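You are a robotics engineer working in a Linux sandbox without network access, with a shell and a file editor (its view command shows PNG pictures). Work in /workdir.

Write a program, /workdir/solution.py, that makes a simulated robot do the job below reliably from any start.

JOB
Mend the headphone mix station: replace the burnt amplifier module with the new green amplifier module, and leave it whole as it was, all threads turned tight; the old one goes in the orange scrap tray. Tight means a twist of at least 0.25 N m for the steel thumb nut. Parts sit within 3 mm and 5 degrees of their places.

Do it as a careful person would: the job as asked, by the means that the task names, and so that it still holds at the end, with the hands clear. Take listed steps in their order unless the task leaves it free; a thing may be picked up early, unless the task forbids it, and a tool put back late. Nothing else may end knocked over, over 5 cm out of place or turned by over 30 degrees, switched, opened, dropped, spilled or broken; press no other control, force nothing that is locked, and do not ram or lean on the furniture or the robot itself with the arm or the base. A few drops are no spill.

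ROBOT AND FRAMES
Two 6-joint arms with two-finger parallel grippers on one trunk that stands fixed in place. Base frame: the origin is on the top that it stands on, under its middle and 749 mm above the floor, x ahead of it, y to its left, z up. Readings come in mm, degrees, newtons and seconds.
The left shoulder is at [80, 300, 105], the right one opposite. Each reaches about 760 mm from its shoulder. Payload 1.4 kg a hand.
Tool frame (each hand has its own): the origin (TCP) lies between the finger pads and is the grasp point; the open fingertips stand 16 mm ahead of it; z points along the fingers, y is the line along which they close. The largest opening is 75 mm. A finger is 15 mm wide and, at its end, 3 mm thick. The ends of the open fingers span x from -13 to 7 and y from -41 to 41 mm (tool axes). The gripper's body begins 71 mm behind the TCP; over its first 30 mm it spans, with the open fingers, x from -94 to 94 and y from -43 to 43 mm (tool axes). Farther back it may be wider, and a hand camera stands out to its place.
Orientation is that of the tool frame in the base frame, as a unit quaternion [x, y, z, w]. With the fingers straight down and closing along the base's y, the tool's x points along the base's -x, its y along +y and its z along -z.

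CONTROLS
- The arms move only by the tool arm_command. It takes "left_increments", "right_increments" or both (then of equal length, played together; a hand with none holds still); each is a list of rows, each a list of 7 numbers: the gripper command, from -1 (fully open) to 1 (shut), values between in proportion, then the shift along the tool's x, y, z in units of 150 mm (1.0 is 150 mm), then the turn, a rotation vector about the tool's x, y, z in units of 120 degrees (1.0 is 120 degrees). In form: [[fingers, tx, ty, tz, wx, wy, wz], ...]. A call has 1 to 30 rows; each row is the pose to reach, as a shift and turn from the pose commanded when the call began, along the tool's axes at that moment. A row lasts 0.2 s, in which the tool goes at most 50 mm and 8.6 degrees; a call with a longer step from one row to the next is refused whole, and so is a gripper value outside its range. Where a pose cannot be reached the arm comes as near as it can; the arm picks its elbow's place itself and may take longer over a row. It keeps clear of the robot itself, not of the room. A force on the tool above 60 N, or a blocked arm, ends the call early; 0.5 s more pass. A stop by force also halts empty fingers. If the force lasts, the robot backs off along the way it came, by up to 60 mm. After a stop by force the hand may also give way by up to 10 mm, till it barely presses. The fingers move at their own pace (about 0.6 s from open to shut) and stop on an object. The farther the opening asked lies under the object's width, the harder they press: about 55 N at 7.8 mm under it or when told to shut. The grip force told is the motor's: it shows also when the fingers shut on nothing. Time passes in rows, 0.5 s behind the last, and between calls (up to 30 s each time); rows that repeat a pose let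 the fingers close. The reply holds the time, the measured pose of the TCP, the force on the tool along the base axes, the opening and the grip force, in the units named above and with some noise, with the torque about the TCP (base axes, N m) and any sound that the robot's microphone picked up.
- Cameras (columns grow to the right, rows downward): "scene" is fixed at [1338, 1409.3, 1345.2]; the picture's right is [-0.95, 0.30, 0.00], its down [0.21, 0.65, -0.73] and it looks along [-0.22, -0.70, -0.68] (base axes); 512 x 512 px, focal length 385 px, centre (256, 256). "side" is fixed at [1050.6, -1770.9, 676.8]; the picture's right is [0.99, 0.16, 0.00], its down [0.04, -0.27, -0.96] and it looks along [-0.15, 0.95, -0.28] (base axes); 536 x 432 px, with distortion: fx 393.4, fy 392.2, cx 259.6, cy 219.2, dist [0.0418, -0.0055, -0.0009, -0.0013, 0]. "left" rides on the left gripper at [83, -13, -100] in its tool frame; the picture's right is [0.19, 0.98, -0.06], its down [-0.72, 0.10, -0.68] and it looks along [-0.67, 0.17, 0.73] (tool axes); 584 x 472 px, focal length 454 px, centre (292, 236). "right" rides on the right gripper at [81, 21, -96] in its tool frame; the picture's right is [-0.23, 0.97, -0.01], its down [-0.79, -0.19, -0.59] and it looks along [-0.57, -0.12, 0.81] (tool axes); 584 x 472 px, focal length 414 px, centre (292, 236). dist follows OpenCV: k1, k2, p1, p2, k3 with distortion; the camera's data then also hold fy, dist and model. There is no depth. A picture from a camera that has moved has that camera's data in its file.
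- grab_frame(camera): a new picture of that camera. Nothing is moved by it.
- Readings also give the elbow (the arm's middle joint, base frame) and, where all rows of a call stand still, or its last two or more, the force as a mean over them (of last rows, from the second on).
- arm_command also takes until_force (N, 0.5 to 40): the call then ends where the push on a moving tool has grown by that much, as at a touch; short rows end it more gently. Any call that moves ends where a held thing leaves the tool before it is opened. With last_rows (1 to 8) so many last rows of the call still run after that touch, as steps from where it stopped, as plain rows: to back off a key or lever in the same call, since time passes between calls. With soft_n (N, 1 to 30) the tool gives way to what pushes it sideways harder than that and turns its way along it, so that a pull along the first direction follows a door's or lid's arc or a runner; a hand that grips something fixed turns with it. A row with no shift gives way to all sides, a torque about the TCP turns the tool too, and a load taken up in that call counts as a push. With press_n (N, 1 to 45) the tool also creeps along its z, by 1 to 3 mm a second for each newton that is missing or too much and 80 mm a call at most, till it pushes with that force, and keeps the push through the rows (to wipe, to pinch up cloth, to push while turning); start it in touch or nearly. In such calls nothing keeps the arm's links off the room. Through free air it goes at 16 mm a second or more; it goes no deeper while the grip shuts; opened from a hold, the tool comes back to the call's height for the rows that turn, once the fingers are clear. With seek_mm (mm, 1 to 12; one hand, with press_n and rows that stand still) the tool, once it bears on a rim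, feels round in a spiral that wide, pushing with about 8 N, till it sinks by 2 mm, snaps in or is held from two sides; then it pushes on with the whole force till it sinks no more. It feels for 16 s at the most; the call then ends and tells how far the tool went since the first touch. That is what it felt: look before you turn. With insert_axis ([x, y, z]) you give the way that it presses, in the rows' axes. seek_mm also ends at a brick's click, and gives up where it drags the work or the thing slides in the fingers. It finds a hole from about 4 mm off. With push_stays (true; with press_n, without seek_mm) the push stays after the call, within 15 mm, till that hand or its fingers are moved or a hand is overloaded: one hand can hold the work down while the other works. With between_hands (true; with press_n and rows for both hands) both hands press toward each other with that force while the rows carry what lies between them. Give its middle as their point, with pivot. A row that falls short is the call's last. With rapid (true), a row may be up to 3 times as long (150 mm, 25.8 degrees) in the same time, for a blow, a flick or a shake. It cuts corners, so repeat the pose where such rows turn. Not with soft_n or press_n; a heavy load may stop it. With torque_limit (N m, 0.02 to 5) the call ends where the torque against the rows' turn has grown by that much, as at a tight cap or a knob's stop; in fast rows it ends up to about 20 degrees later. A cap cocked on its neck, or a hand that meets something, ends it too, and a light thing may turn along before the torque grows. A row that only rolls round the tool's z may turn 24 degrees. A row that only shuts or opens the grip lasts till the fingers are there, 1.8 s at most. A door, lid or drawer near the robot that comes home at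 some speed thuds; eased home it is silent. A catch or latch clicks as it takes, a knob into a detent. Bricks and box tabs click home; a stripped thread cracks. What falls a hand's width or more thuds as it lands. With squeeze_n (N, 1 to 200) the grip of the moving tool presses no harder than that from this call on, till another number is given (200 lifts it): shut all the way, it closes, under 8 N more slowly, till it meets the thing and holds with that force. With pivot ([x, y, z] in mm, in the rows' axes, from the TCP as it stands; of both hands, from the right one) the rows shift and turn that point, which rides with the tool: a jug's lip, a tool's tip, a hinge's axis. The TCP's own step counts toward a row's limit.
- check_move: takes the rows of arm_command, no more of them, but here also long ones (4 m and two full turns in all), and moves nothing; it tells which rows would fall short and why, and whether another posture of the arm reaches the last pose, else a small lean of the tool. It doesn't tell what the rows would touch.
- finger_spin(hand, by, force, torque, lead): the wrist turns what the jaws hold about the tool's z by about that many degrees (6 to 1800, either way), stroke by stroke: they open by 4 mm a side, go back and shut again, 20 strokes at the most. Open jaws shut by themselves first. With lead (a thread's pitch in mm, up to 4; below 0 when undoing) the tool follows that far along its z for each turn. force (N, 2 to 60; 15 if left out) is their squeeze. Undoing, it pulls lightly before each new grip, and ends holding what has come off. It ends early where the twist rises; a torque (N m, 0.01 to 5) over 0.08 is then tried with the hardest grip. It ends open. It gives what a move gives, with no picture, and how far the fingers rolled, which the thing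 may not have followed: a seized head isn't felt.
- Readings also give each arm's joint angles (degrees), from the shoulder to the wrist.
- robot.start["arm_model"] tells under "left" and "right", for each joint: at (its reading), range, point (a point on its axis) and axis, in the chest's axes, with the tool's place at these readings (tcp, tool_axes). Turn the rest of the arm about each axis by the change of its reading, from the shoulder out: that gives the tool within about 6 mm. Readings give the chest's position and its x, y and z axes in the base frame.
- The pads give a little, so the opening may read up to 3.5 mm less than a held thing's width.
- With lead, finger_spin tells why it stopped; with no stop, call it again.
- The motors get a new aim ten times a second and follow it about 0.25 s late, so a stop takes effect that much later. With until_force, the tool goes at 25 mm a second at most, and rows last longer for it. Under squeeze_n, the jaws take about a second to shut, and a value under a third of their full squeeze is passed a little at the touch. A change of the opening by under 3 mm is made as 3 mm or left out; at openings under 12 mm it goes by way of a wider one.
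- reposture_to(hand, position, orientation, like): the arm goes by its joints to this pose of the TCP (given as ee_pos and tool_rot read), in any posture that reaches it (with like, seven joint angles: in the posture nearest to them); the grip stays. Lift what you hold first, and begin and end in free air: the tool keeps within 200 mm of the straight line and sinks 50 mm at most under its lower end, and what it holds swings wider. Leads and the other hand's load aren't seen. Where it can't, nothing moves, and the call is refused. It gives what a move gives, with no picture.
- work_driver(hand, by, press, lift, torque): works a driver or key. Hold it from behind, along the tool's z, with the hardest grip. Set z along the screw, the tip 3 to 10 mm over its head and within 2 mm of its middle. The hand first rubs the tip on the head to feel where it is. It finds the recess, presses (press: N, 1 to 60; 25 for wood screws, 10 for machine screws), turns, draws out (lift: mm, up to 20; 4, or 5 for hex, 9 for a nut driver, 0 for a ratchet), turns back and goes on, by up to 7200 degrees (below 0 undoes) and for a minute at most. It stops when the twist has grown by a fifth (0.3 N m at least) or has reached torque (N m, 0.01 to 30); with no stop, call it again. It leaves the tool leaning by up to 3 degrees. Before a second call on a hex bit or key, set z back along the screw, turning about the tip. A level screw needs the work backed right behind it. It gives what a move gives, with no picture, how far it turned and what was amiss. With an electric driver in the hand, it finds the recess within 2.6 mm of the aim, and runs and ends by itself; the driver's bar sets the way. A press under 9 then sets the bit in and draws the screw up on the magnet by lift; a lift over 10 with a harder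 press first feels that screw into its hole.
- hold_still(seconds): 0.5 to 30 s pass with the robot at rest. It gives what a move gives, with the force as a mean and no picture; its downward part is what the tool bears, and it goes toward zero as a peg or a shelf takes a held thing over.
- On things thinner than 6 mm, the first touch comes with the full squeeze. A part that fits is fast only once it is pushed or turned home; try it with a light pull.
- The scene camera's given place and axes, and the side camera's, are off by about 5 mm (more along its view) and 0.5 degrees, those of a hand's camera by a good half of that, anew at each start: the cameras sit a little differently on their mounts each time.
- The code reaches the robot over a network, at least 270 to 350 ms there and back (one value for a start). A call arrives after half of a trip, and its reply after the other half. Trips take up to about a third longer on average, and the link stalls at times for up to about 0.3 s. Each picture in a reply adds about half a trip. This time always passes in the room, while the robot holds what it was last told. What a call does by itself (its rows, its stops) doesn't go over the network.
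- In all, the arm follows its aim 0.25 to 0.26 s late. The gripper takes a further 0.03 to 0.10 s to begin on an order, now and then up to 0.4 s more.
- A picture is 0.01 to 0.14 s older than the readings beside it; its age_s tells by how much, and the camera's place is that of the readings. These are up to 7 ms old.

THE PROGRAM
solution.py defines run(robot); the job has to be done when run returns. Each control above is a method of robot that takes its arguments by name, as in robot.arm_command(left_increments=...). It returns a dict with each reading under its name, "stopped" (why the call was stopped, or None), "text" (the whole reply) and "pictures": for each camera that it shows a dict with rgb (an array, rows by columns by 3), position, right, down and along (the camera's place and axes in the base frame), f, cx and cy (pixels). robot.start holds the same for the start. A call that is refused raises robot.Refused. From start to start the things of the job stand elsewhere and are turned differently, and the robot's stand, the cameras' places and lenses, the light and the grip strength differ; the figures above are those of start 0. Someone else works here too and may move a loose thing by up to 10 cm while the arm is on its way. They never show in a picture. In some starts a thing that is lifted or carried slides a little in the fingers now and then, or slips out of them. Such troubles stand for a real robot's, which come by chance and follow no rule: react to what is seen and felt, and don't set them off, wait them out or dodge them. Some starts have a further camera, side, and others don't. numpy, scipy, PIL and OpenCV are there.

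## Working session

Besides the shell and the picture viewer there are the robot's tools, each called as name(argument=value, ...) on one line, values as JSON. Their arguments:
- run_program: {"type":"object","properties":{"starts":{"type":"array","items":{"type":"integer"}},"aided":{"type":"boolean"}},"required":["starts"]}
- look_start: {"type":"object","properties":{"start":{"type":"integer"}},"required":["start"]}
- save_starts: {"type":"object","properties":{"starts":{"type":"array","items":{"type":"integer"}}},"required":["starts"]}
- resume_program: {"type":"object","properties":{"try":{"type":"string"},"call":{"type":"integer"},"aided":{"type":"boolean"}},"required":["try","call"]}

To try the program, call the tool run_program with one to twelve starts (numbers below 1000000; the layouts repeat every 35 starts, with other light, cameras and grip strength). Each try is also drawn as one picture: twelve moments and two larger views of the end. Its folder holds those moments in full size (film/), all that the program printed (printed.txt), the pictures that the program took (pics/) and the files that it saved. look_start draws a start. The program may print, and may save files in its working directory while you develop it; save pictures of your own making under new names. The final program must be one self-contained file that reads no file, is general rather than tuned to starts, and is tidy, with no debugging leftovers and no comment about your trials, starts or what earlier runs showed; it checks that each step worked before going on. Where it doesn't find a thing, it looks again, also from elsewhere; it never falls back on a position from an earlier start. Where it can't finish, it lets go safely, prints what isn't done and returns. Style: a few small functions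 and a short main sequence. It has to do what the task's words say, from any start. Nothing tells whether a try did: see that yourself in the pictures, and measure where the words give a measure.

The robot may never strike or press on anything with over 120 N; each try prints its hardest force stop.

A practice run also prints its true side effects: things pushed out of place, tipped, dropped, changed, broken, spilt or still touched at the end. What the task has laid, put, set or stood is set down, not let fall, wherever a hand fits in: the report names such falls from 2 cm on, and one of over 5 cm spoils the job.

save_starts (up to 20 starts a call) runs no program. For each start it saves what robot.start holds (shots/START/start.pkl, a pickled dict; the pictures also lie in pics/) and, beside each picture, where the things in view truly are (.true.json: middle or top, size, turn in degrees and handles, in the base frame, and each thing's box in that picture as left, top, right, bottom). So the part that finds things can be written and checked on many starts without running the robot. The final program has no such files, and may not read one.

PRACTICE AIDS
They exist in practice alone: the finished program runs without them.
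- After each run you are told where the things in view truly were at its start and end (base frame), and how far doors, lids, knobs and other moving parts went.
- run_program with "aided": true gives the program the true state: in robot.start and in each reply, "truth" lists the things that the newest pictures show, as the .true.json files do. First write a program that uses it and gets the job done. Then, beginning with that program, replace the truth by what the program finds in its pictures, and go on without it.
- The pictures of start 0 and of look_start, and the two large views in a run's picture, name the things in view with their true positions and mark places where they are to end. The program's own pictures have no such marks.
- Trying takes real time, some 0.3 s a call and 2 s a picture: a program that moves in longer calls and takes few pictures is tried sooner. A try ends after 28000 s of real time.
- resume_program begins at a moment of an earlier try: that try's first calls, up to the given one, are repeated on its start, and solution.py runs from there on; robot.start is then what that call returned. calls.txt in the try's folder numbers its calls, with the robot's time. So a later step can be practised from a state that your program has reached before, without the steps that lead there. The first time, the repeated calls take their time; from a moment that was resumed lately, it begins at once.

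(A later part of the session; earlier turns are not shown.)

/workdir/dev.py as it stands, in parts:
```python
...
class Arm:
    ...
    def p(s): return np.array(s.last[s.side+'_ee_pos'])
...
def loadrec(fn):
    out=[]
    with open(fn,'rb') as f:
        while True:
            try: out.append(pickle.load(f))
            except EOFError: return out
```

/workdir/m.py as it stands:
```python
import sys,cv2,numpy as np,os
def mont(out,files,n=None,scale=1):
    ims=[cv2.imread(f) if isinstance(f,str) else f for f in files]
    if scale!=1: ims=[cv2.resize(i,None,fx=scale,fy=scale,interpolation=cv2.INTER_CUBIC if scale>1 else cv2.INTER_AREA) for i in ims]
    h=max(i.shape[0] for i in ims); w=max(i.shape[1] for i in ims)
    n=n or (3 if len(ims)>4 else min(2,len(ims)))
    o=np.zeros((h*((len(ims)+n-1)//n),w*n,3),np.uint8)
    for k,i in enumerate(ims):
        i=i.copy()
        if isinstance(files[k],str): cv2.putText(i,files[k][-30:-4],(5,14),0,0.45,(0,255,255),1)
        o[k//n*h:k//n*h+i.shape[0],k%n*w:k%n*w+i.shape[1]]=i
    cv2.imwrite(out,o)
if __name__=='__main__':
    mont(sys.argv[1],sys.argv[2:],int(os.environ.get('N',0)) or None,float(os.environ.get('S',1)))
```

run_program(starts=[1], aided=true)

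```text
start 1: the program ran to its end; ended at 59 s after 48 calls; force stops 0; side effects: none; picture: runs/005_start1/film.png
truly, at the start (base frame, mm): mix station case middle [301.0, -195.0, 21.0], turned -93.0 degrees; mix station faceplate middle [301.0, -195.0, 44.0], turned -93.0 degrees; green amplifier module middle [22.0, -535.0, 7.0], turned 157.0 degrees; steel thumb nut middle [330.0, -283.0, 43.0], turned -93.0 degrees; blue level knob middle [267.0, -235.0, 48.0], turned -93.0 degrees; white level knob middle [264.0, -277.0, 48.0], turned -93.0 degrees; orange scrap tray top [206.0, -527.0, 5.0], turned 15.0 degrees; pink polishing cloth middle [292.0, 290.0, 10.0], its own corners [[275.0, 401.0, -7.0], [298.0, 308.0, -7.0], [385.0, 237.0, -7.0], [196.0, 269.0, -7.0]], 32% lying open; care kit leaflet middle [631.0, 195.0, 227.0], turned -86.0 degrees; mix station leaflet middle [657.0, -246.0, 227.0], turned -88.0 degrees; orange scrap tray middle [206.0, -527.0, 12.0], turned 15.0 degrees; grey spares board middle [146.0, -541.0, 0.0], turned -84.0 degrees
truly, at the end (base frame, mm): mix station case middle [301.0, -195.0, 21.0], turned -93.0 degrees; mix station faceplate middle [301.0, -195.0, 44.0], turned -93.0 degrees; green amplifier module middle [22.0, -535.0, 7.0], turned 157.0 degrees; steel thumb nut middle [330.0, -283.0, 43.0], turned -93.0 degrees; blue level knob middle [267.0, -235.0, 48.0], turned -93.0 degrees; white level knob middle [264.0, -277.0, 48.0], turned -93.0 degrees; orange scrap tray top [206.0, -527.0, 5.0], turned 15.0 degrees; pink polishing cloth middle [292.0, 290.0, 10.0], its own corners [[275.0, 401.0, -7.0], [298.0, 308.0, -7.0], [385.0, 237.0, -7.0], [196.0, 269.0, -7.0]], 32%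 lying open; care kit leaflet middle [631.0, 195.0, 227.0], turned -86.0 degrees; mix station leaflet middle [657.0, -246.0, 227.0], turned -88.0 degrees; orange scrap tray middle [206.0, -527.0, 12.0], turned 15.0 degrees; grey spares board middle [146.0, -541.0, 0.0], turned -84.0 degrees
/workdir/runs/005_start1 ['Refused', 'start']
[250, -200, 150] [ 244.8 -198.1  152.8] [-0.1  0.9  0. ] [2.4, 1.0, 1.2] None
[220, -200, 190] [ 219.4 -200.7  186. ] [-0.4 -0.2 -0.2] [-0.2, -0.5, -2.8] None
[280, -200, 190] [ 262.1 -200.9  191.2] [ 0.6 -4.1 -0.4] [-4.8, -0.9, -4.5] None
[ 261.66305701 -228.07027906  125.0328928 ] [ 262.5 -227.1  125.9] [-0.1  0.9  0.7] [1.5, 0.3, 1.1] None
[ 308.20338607 -167.5851549   140.20155675] [ 304.9 -168.7  139.5] [ 0.7  0.4 -0.2] [-2.3, -1.1, -1.7] None
[ 333.74908433 -241.2273164   134.87194548] [ 337.3 -240.6  135.7] [-0.6 -1.1 -0.3] [-3.8, -0.1, -2.2] None
[ 265.046452   -196.72977547   99.66105913] [ 263.2 -195.2  102.4] [ 0.6  1.1 -0.4] [3.2, 1.2, 1.9] None
[ 317.03959471 -184.09459746   91.55758191] [ 314.  -183.8   90.8] [ 0.2 -0.2  0. ] [-0.8, 0.0, 0.7] None
[ 292.63950423 -163.11288956  111.10226548] [ 295.7 -163.8  106. ] [-0.   0.3  0.4] [0.7, -0.8, -1.6] None
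[ 259.72184737 -182.91666794  127.86457018] [ 260.6 -181.2  129.8] [ 0.  -0.4 -0.6] [1.1, 0.9, -1.2] None
[ 314.80312248 -168.3697098   107.06330316] [ 308.8 -170.5  111.1] [-0.5 -0.3  0.3] [-2.7, -0.9, -0.1] None
[ 300.10431615 -211.9025923   121.43414069] [ 310.5 -210.1  119.9] [-0.4 -1.   0.1] [1.5, 1.2, 1.0] None
[ 309.61362465 -231.68934517  138.96508936] [ 310.  -232.8  139.5] [ 0.3  0.1 -0.6] [1.6, 0.7, 0.7] None
[ 329.62678963 -234.41365296  133.29040691] [ 324.5 -234.   132.8] [ 0.4 -0.2  0.4] [-1.7, -0.1, -1.1] None
[ 318.88463497 -232.54253185   98.26537068] [ 318.9 -234.3  103. ] [0.4 0.5 0.4] [-0.4, -1.0, 1.4] None
[ 269.0677753  -190.30516633  112.25035119] [ 269.9 -186.1  107.4] [-0.4  0.8 -0.7] [1.1, 1.8, 0.8] None
[ 337.20199843 -207.5774527   126.95971829] [ 335.9 -208.1  127.9] [-0.2 -1.1  0.6] [-2.8, -1.1, -1.8] None
[ 315.51393649 -199.98692611  124.60094833] [ 317.6 -201.7  124.4] [-0.7  1.2  0.2] [2.6, 1.0, 1.5] None
75.0 0.0
55.9 0.0
37.9 0.0
19.1 0.0
0.0 43.7
```

```bash
cd /workdir; python3 - <<'E'
import glob,cv2
from m import mont
f=sorted(glob.glob('runs/005_start1/pics/*right.png'))[1:]
print(len(f))
mont('v/a.png',[cv2.rotate(cv2.imread(x),cv2.ROTATE_180) for x in f[:12]],4,0.8)
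mont('v/b.png',[cv2.rotate(cv2.imread(x),cv2.ROTATE_180) for x in f[18:]],3,1)
E
```

```text
23
```

View /workdir/v/a.png

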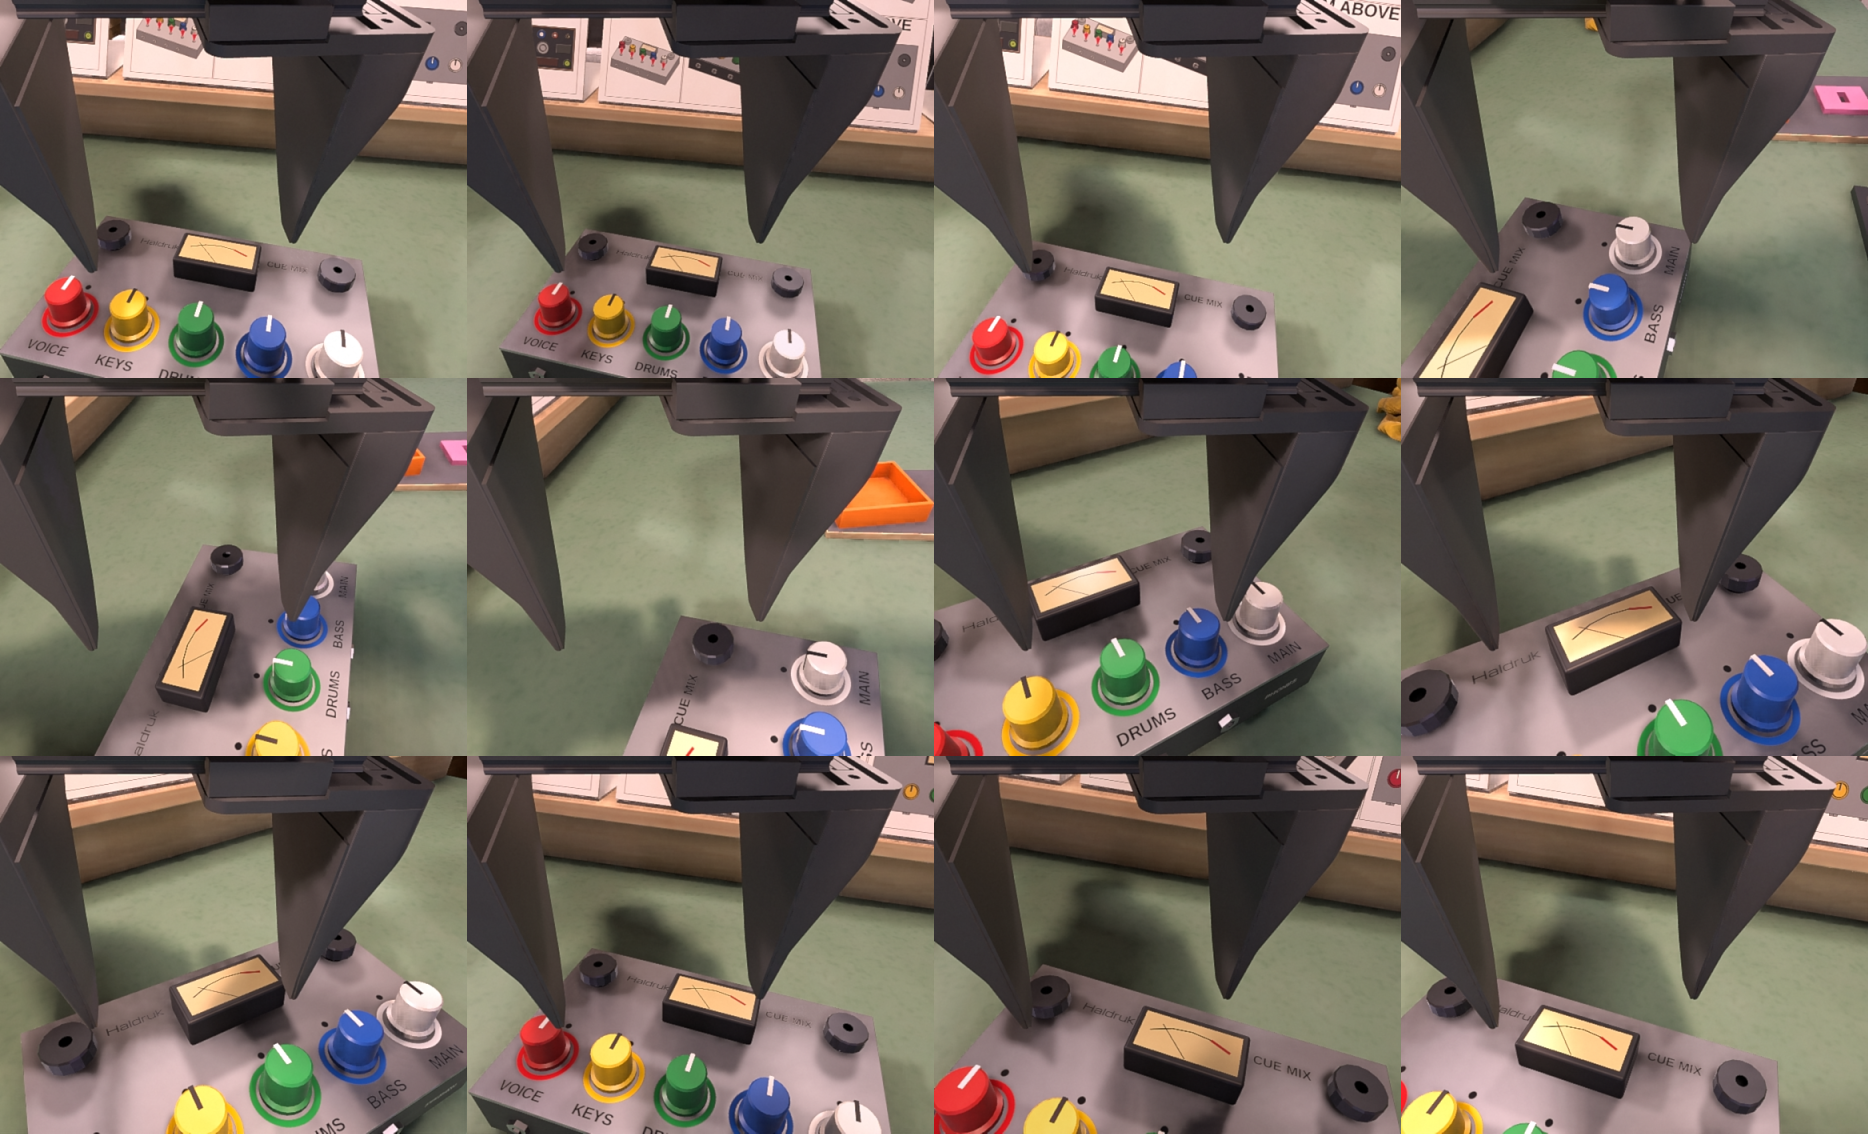

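View /workdir/v/b.png

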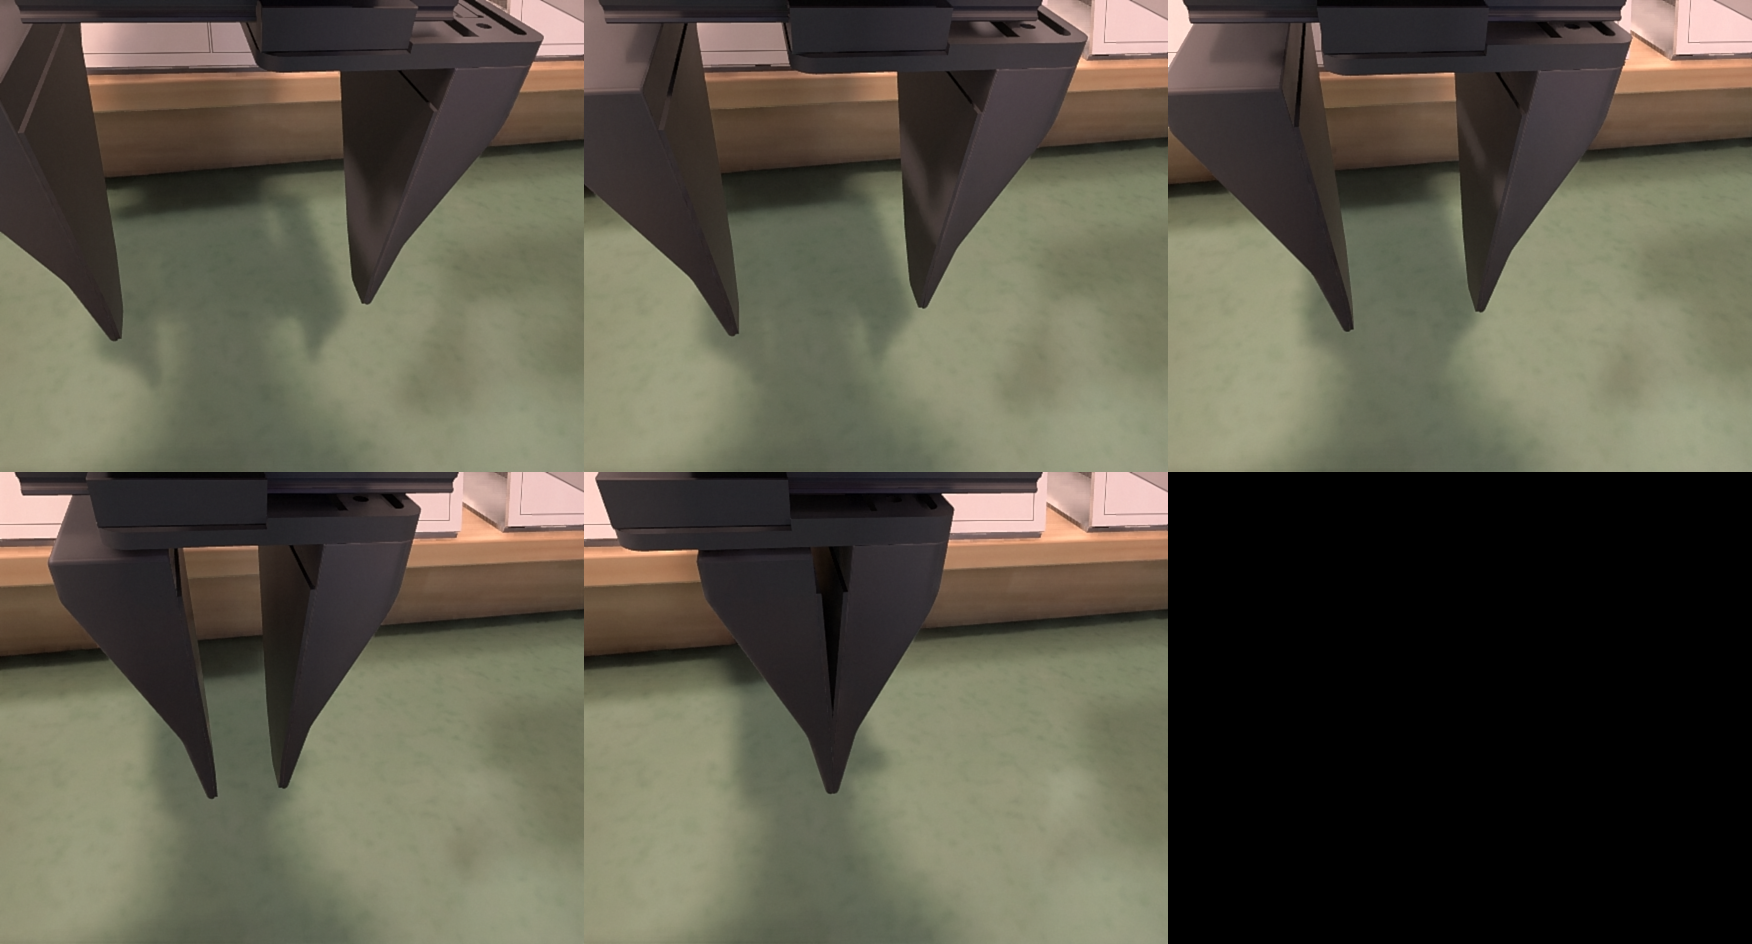

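```bash
cd /workdir; python3 - <<'E'
import glob,cv2
from m import mont
f=sorted(glob.glob('runs/005_start1/pics/*right.png'))[1:]
I=[cv2.rotate(cv2.imread(x),cv2.ROTATE_180) for x in f]
mont('v/a.png',[I[6][210:472,0:400],I[7][210:472,184:584],I[10][210:472,184:584],I[8][210:472,0:400]],2,2.4)
mont('v/b.png',[I[i] for i in range(12,18)],3,1)
E
```

```text
(no output)
```

View /workdir/v/a.png

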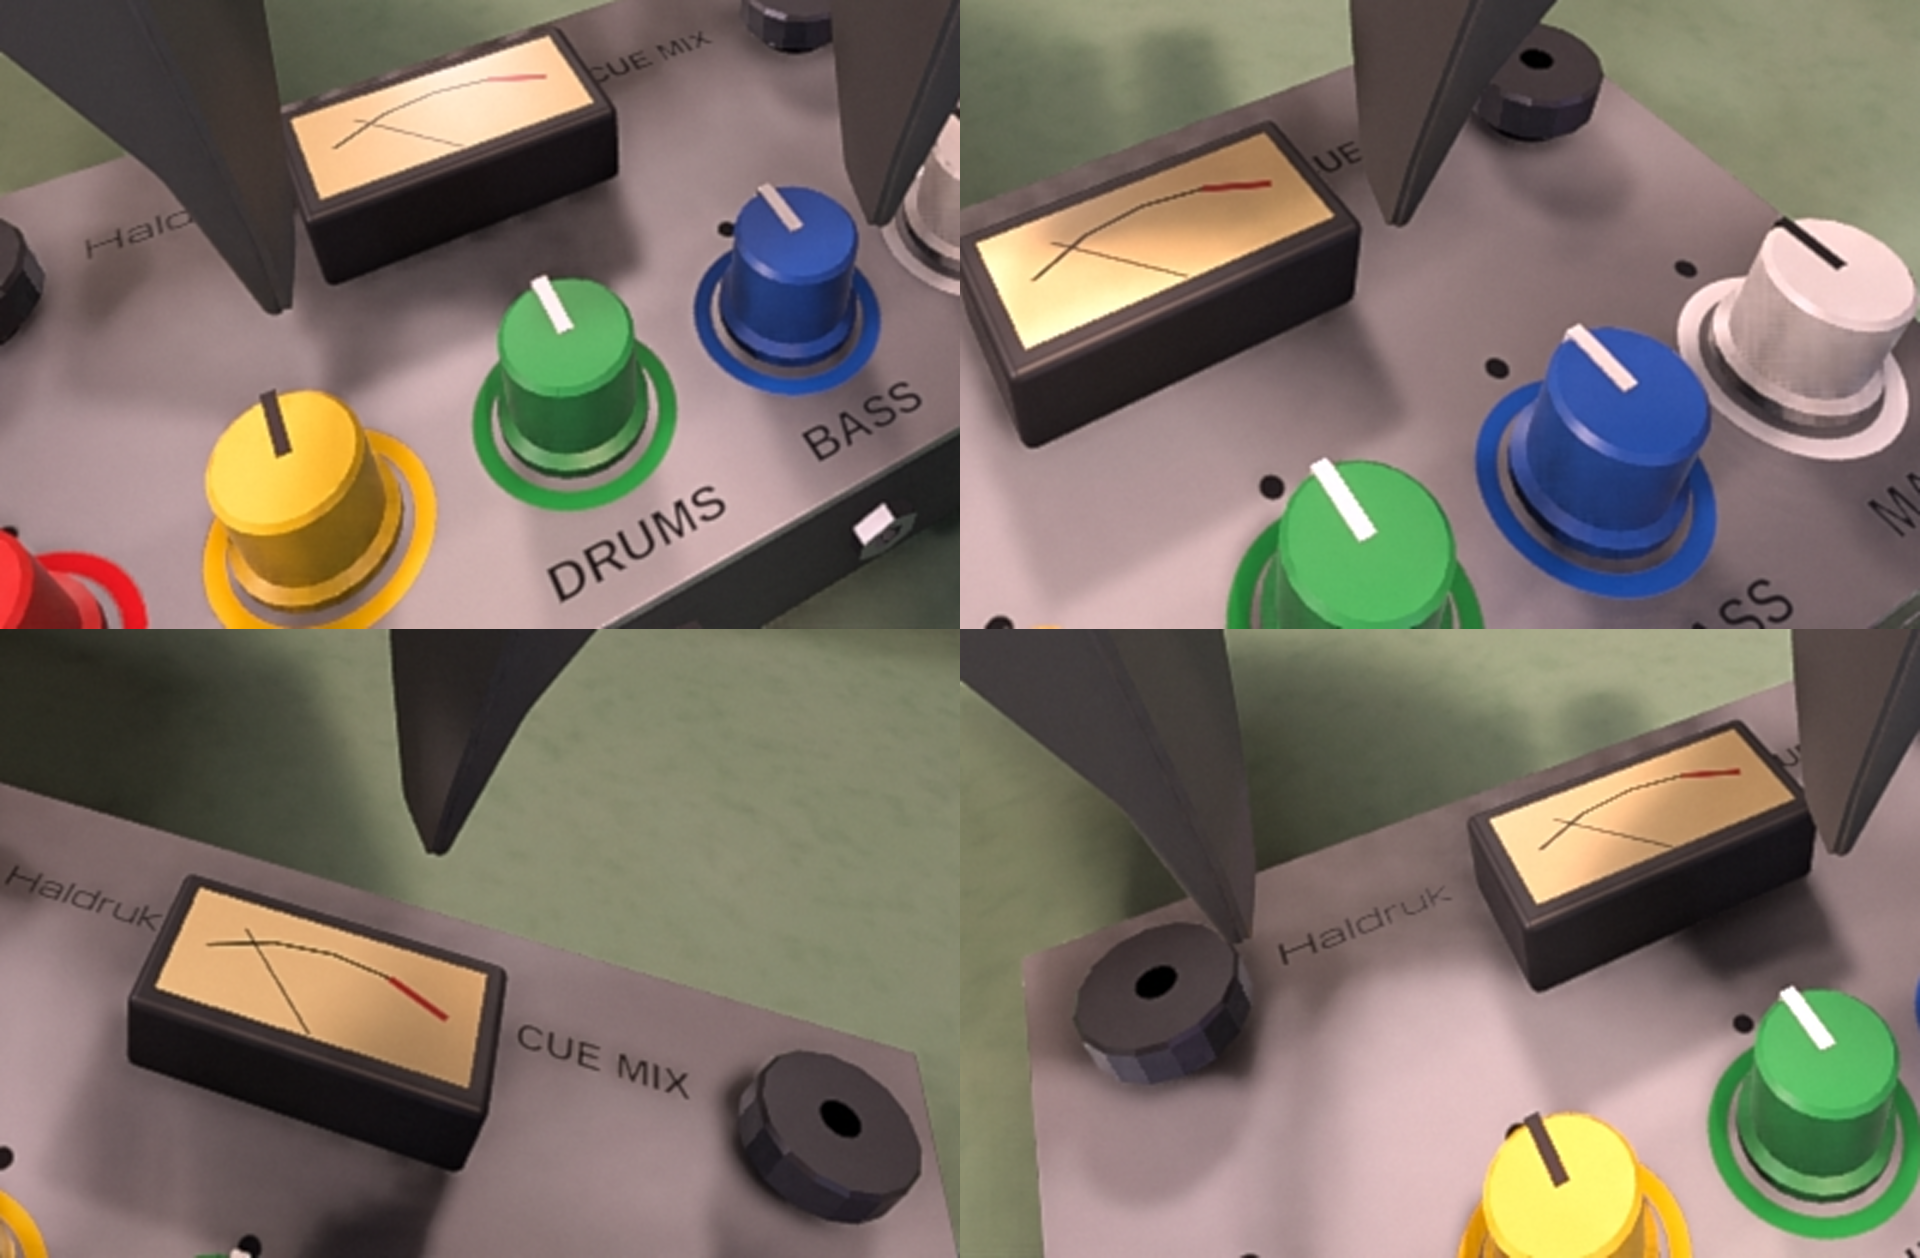

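```bash
cd /workdir; python3 - <<'E'
import glob,cv2,numpy as np
from m import mont
f=sorted(glob.glob('runs/005_start1/pics/*right.png'))[1:]
def grid(x,x0,y0,x1,y1,s):
    i=cv2.imread(x)[y0:y1,x0:x1]
    i=(255*(i/255.)**0.55).astype(np.uint8)
    i=cv2.resize(i,None,fx=s,fy=s,interpolation=cv2.INTER_CUBIC)
    for u in range((x0//20+1)*20,x1,20):
        X=int((u-x0+.5)*s); cv2.line(i,(X,0),(X,8),(0,0,255),1); cv2.putText(i,str(u),(X-12,20),0,0.4,(0,0,255))
        for v in range((y0//20+1)*20,y1,20): cv2.circle(i,(X,int((v-y0+.5)*s)),1,(0,255,255),-1)
    for v in range((y0//20+1)*20,y1,20):
        Y=int((v-y0+.5)*s); cv2.putText(i,str(v),(2,Y+4),0,0.4,(0,0,255))
    return i
mont('v/a.png',[grid(f[18],20,110,584,472,2.8),grid(f[21],20,110,584,472,2.8)],1)
E
```

```text
(no output)
```

View /workdir/v/a.png

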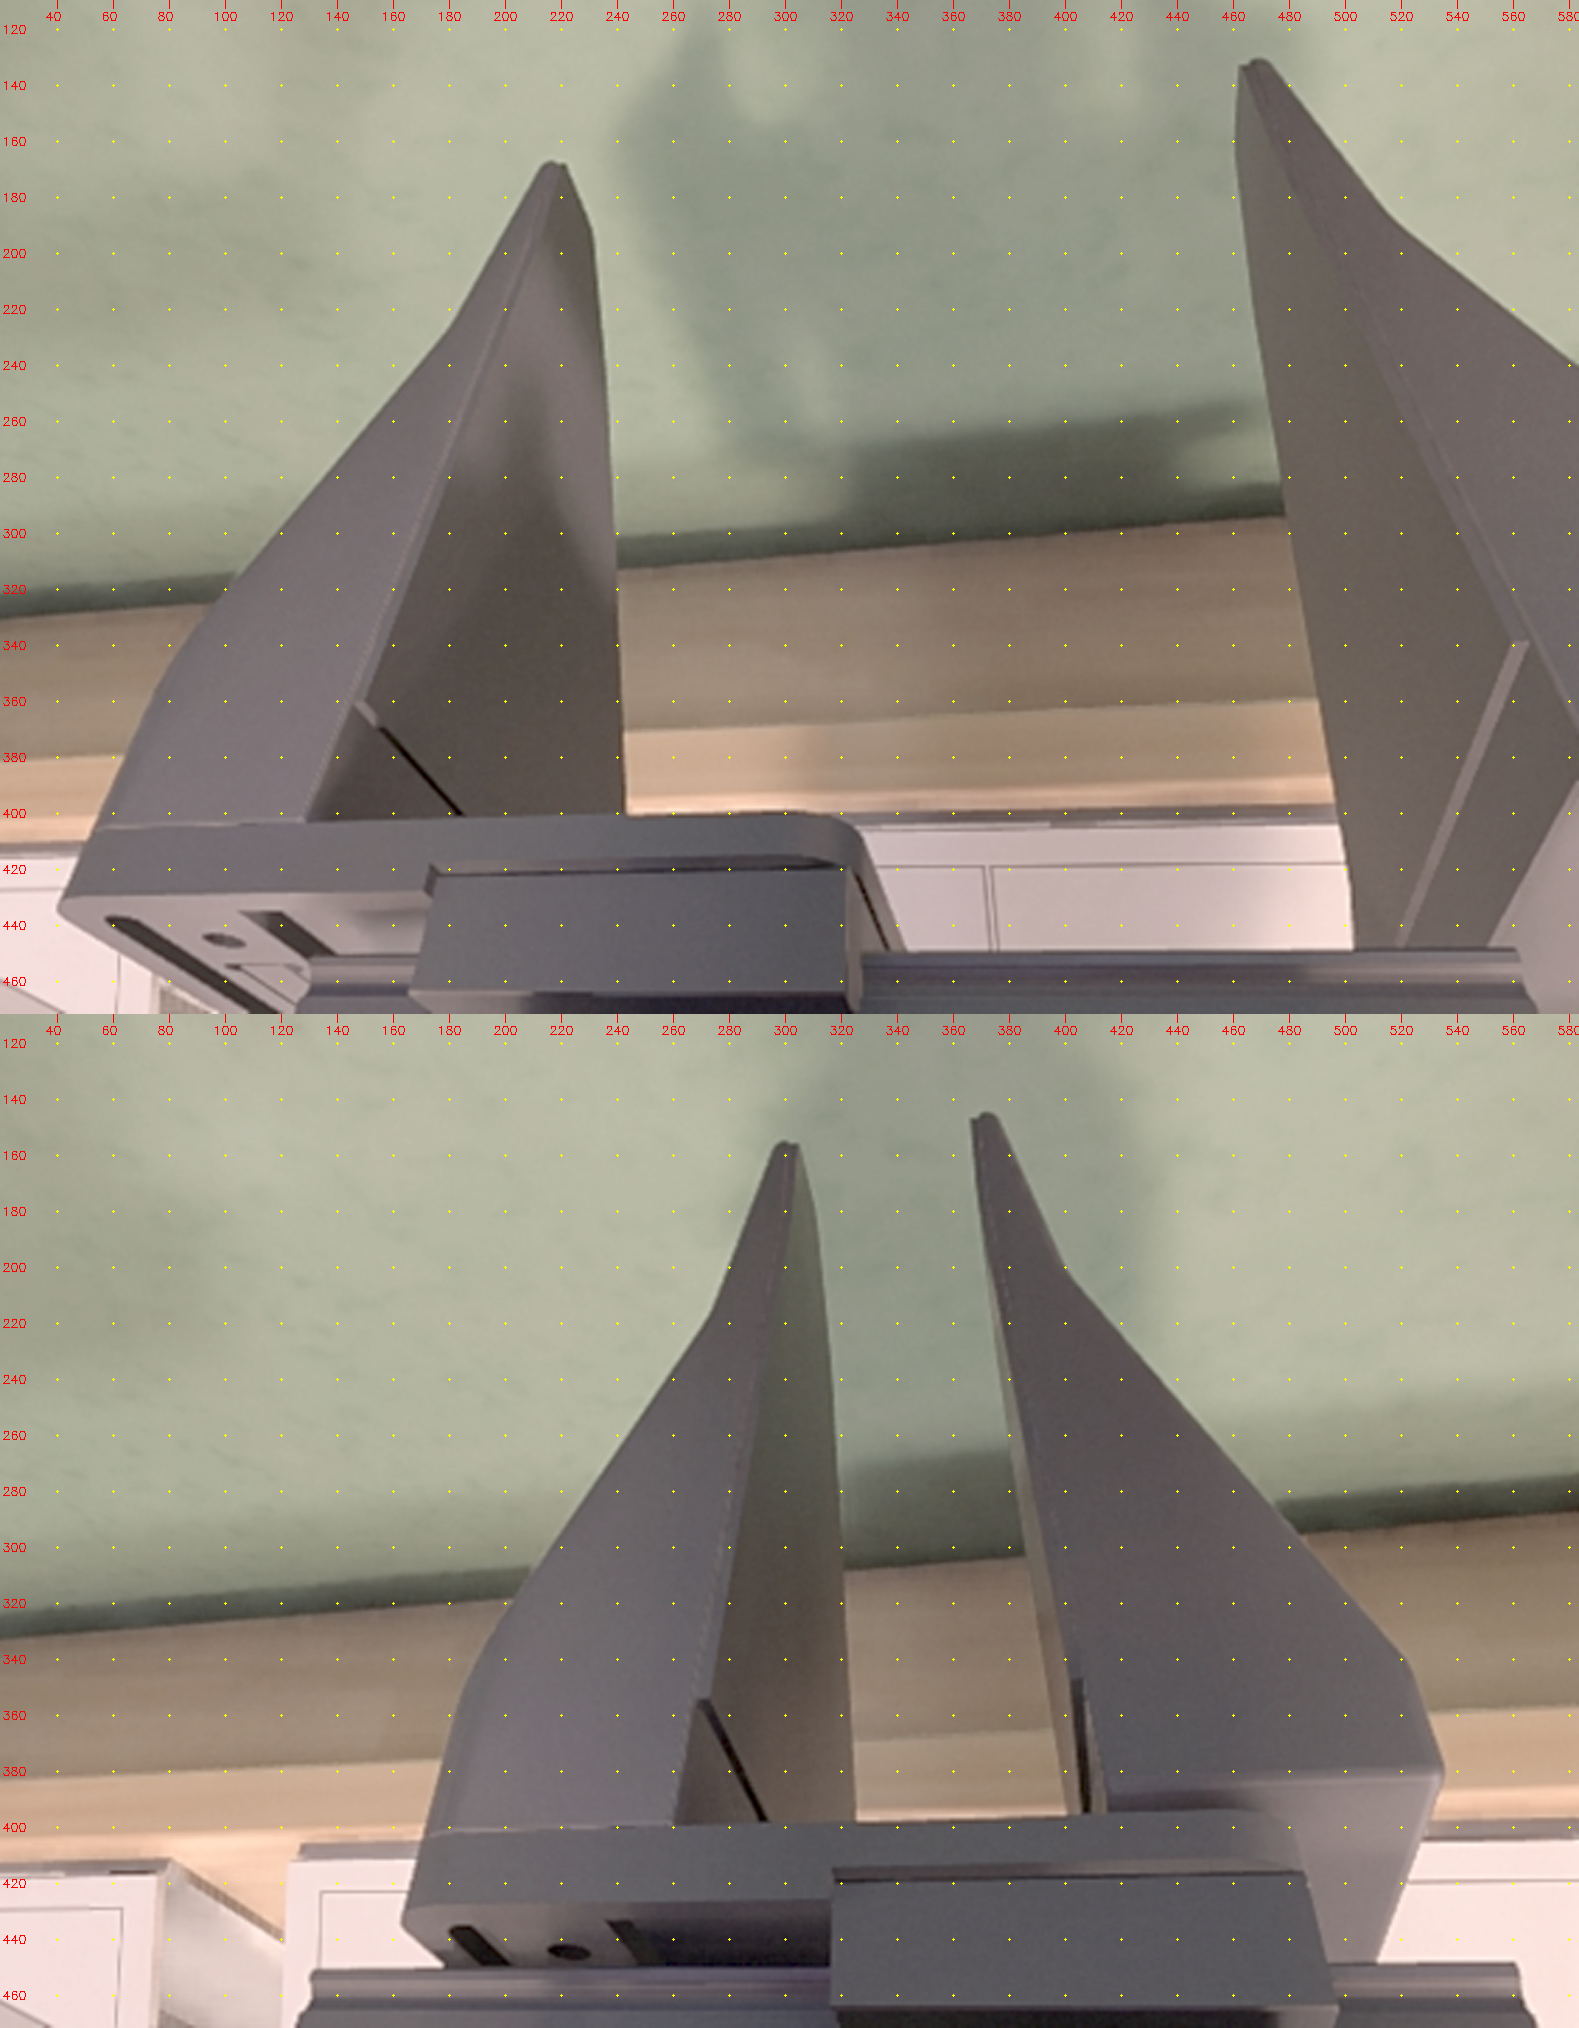

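```bash
cd /workdir; python3 - <<'E'
from dev import *
from scipy.optimize import least_squares
rec=loadrec('runs/005_start1/rec.pkl')
d=rec[0][2];p=d['pictures']['right'];M=Rot.from_quat(d['right_tool_rot']).as_matrix()
C=M.T@(p['position']-d['right_ee_pos']);A=np.array([p['right'],p['down'],p['along']])@M
print(C)
F={'tip':[(-1,75,221.6,168.4),(1,75,462.4,133.4),(-1,19.1,304.9,156.4),(1,19.1,365.9,147.1)],
'back':[(-1,75,231.3,192.4),(1,75,460.9,166.6),(-1,19.1,310.6,180.4)],
'kink':[(-1,75,180.9,225.9),(1,75,515.9,186.3),(-1,19.1,273.8,216.1),(1,19.1,400.9,201.8)],
'kink2':[(-1,75,78.4,350.6),(-1,19.1,186.6,349.3),(1,19.1,523,342.1)],
'notch':[(-1,75,146.3,360.6),(1,75,565,338),(-1,19.1,269.5,354.6),(1,19.1,406.3,347.5)],
'slide':[(-1,75,53,405),(-1,19.1,172,402.5)],
'slide2':[(-1,75,322,402),(-1,19.1,475,394)],
'backedge':[(-1,75,242.5,400),(-1,19.1,325,398)],
}
for k,o in F.items():
    def res(x):
        r=[]
        for s,w,u,v in o:
            q=A@(np.array([x[0],s*(w/2+x[1])+x[3],x[2]])-C);r+=[q[0]/q[2]*p['f']+292-u,q[1]/q[2]*p['f']+236-v]
        return r+[x[3]*0.01]
    s=least_squares(res,[0,0,0,0]);print(k,s.x.round(1),s.fun.round(1))
E
```

```text
[ 79.75804996  16.18366833 -98.75688506]
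tip [ 1.8 -0.  15.1  4.1] [-0.1 -0.1 -0.1  0.   0.1 -0.2  0.1  0.3  0. ]
back [-9.1  0.1 15.2  4. ] [ 0.1  1.  -0.4 -3.3  0.3  2.6  0. ]
kink [  1.5   7.7 -10.7   4.2] [ 0.1  0.7  0.1  0.8 -0.1 -0.4 -0.2 -1.1  0. ]
kink2 [ -1.   25.5 -50.5   5.1] [ 0.4  7.2  0.1  2.7 -0.4 -8.1  0.1]
notch [  2.    4.2 -53.8   4.3] [ 0.3 -0.4  0.3  1.1 -0.3 -0.6 -0.3 -0.4  0. ]
slide [  1.2  19.5 -63.   -0. ] [ 0.   0.4 -0.  -0.4 -0. ]
slide2 [ -1.5 -38.7 -62.2   0. ] [-0.1 -2.   0.1  1.8  0. ]
backedge [-55.2  -1.8 -37.4  -0. ] [ 0.   0.2 -0.  -0.2 -0. ]
```

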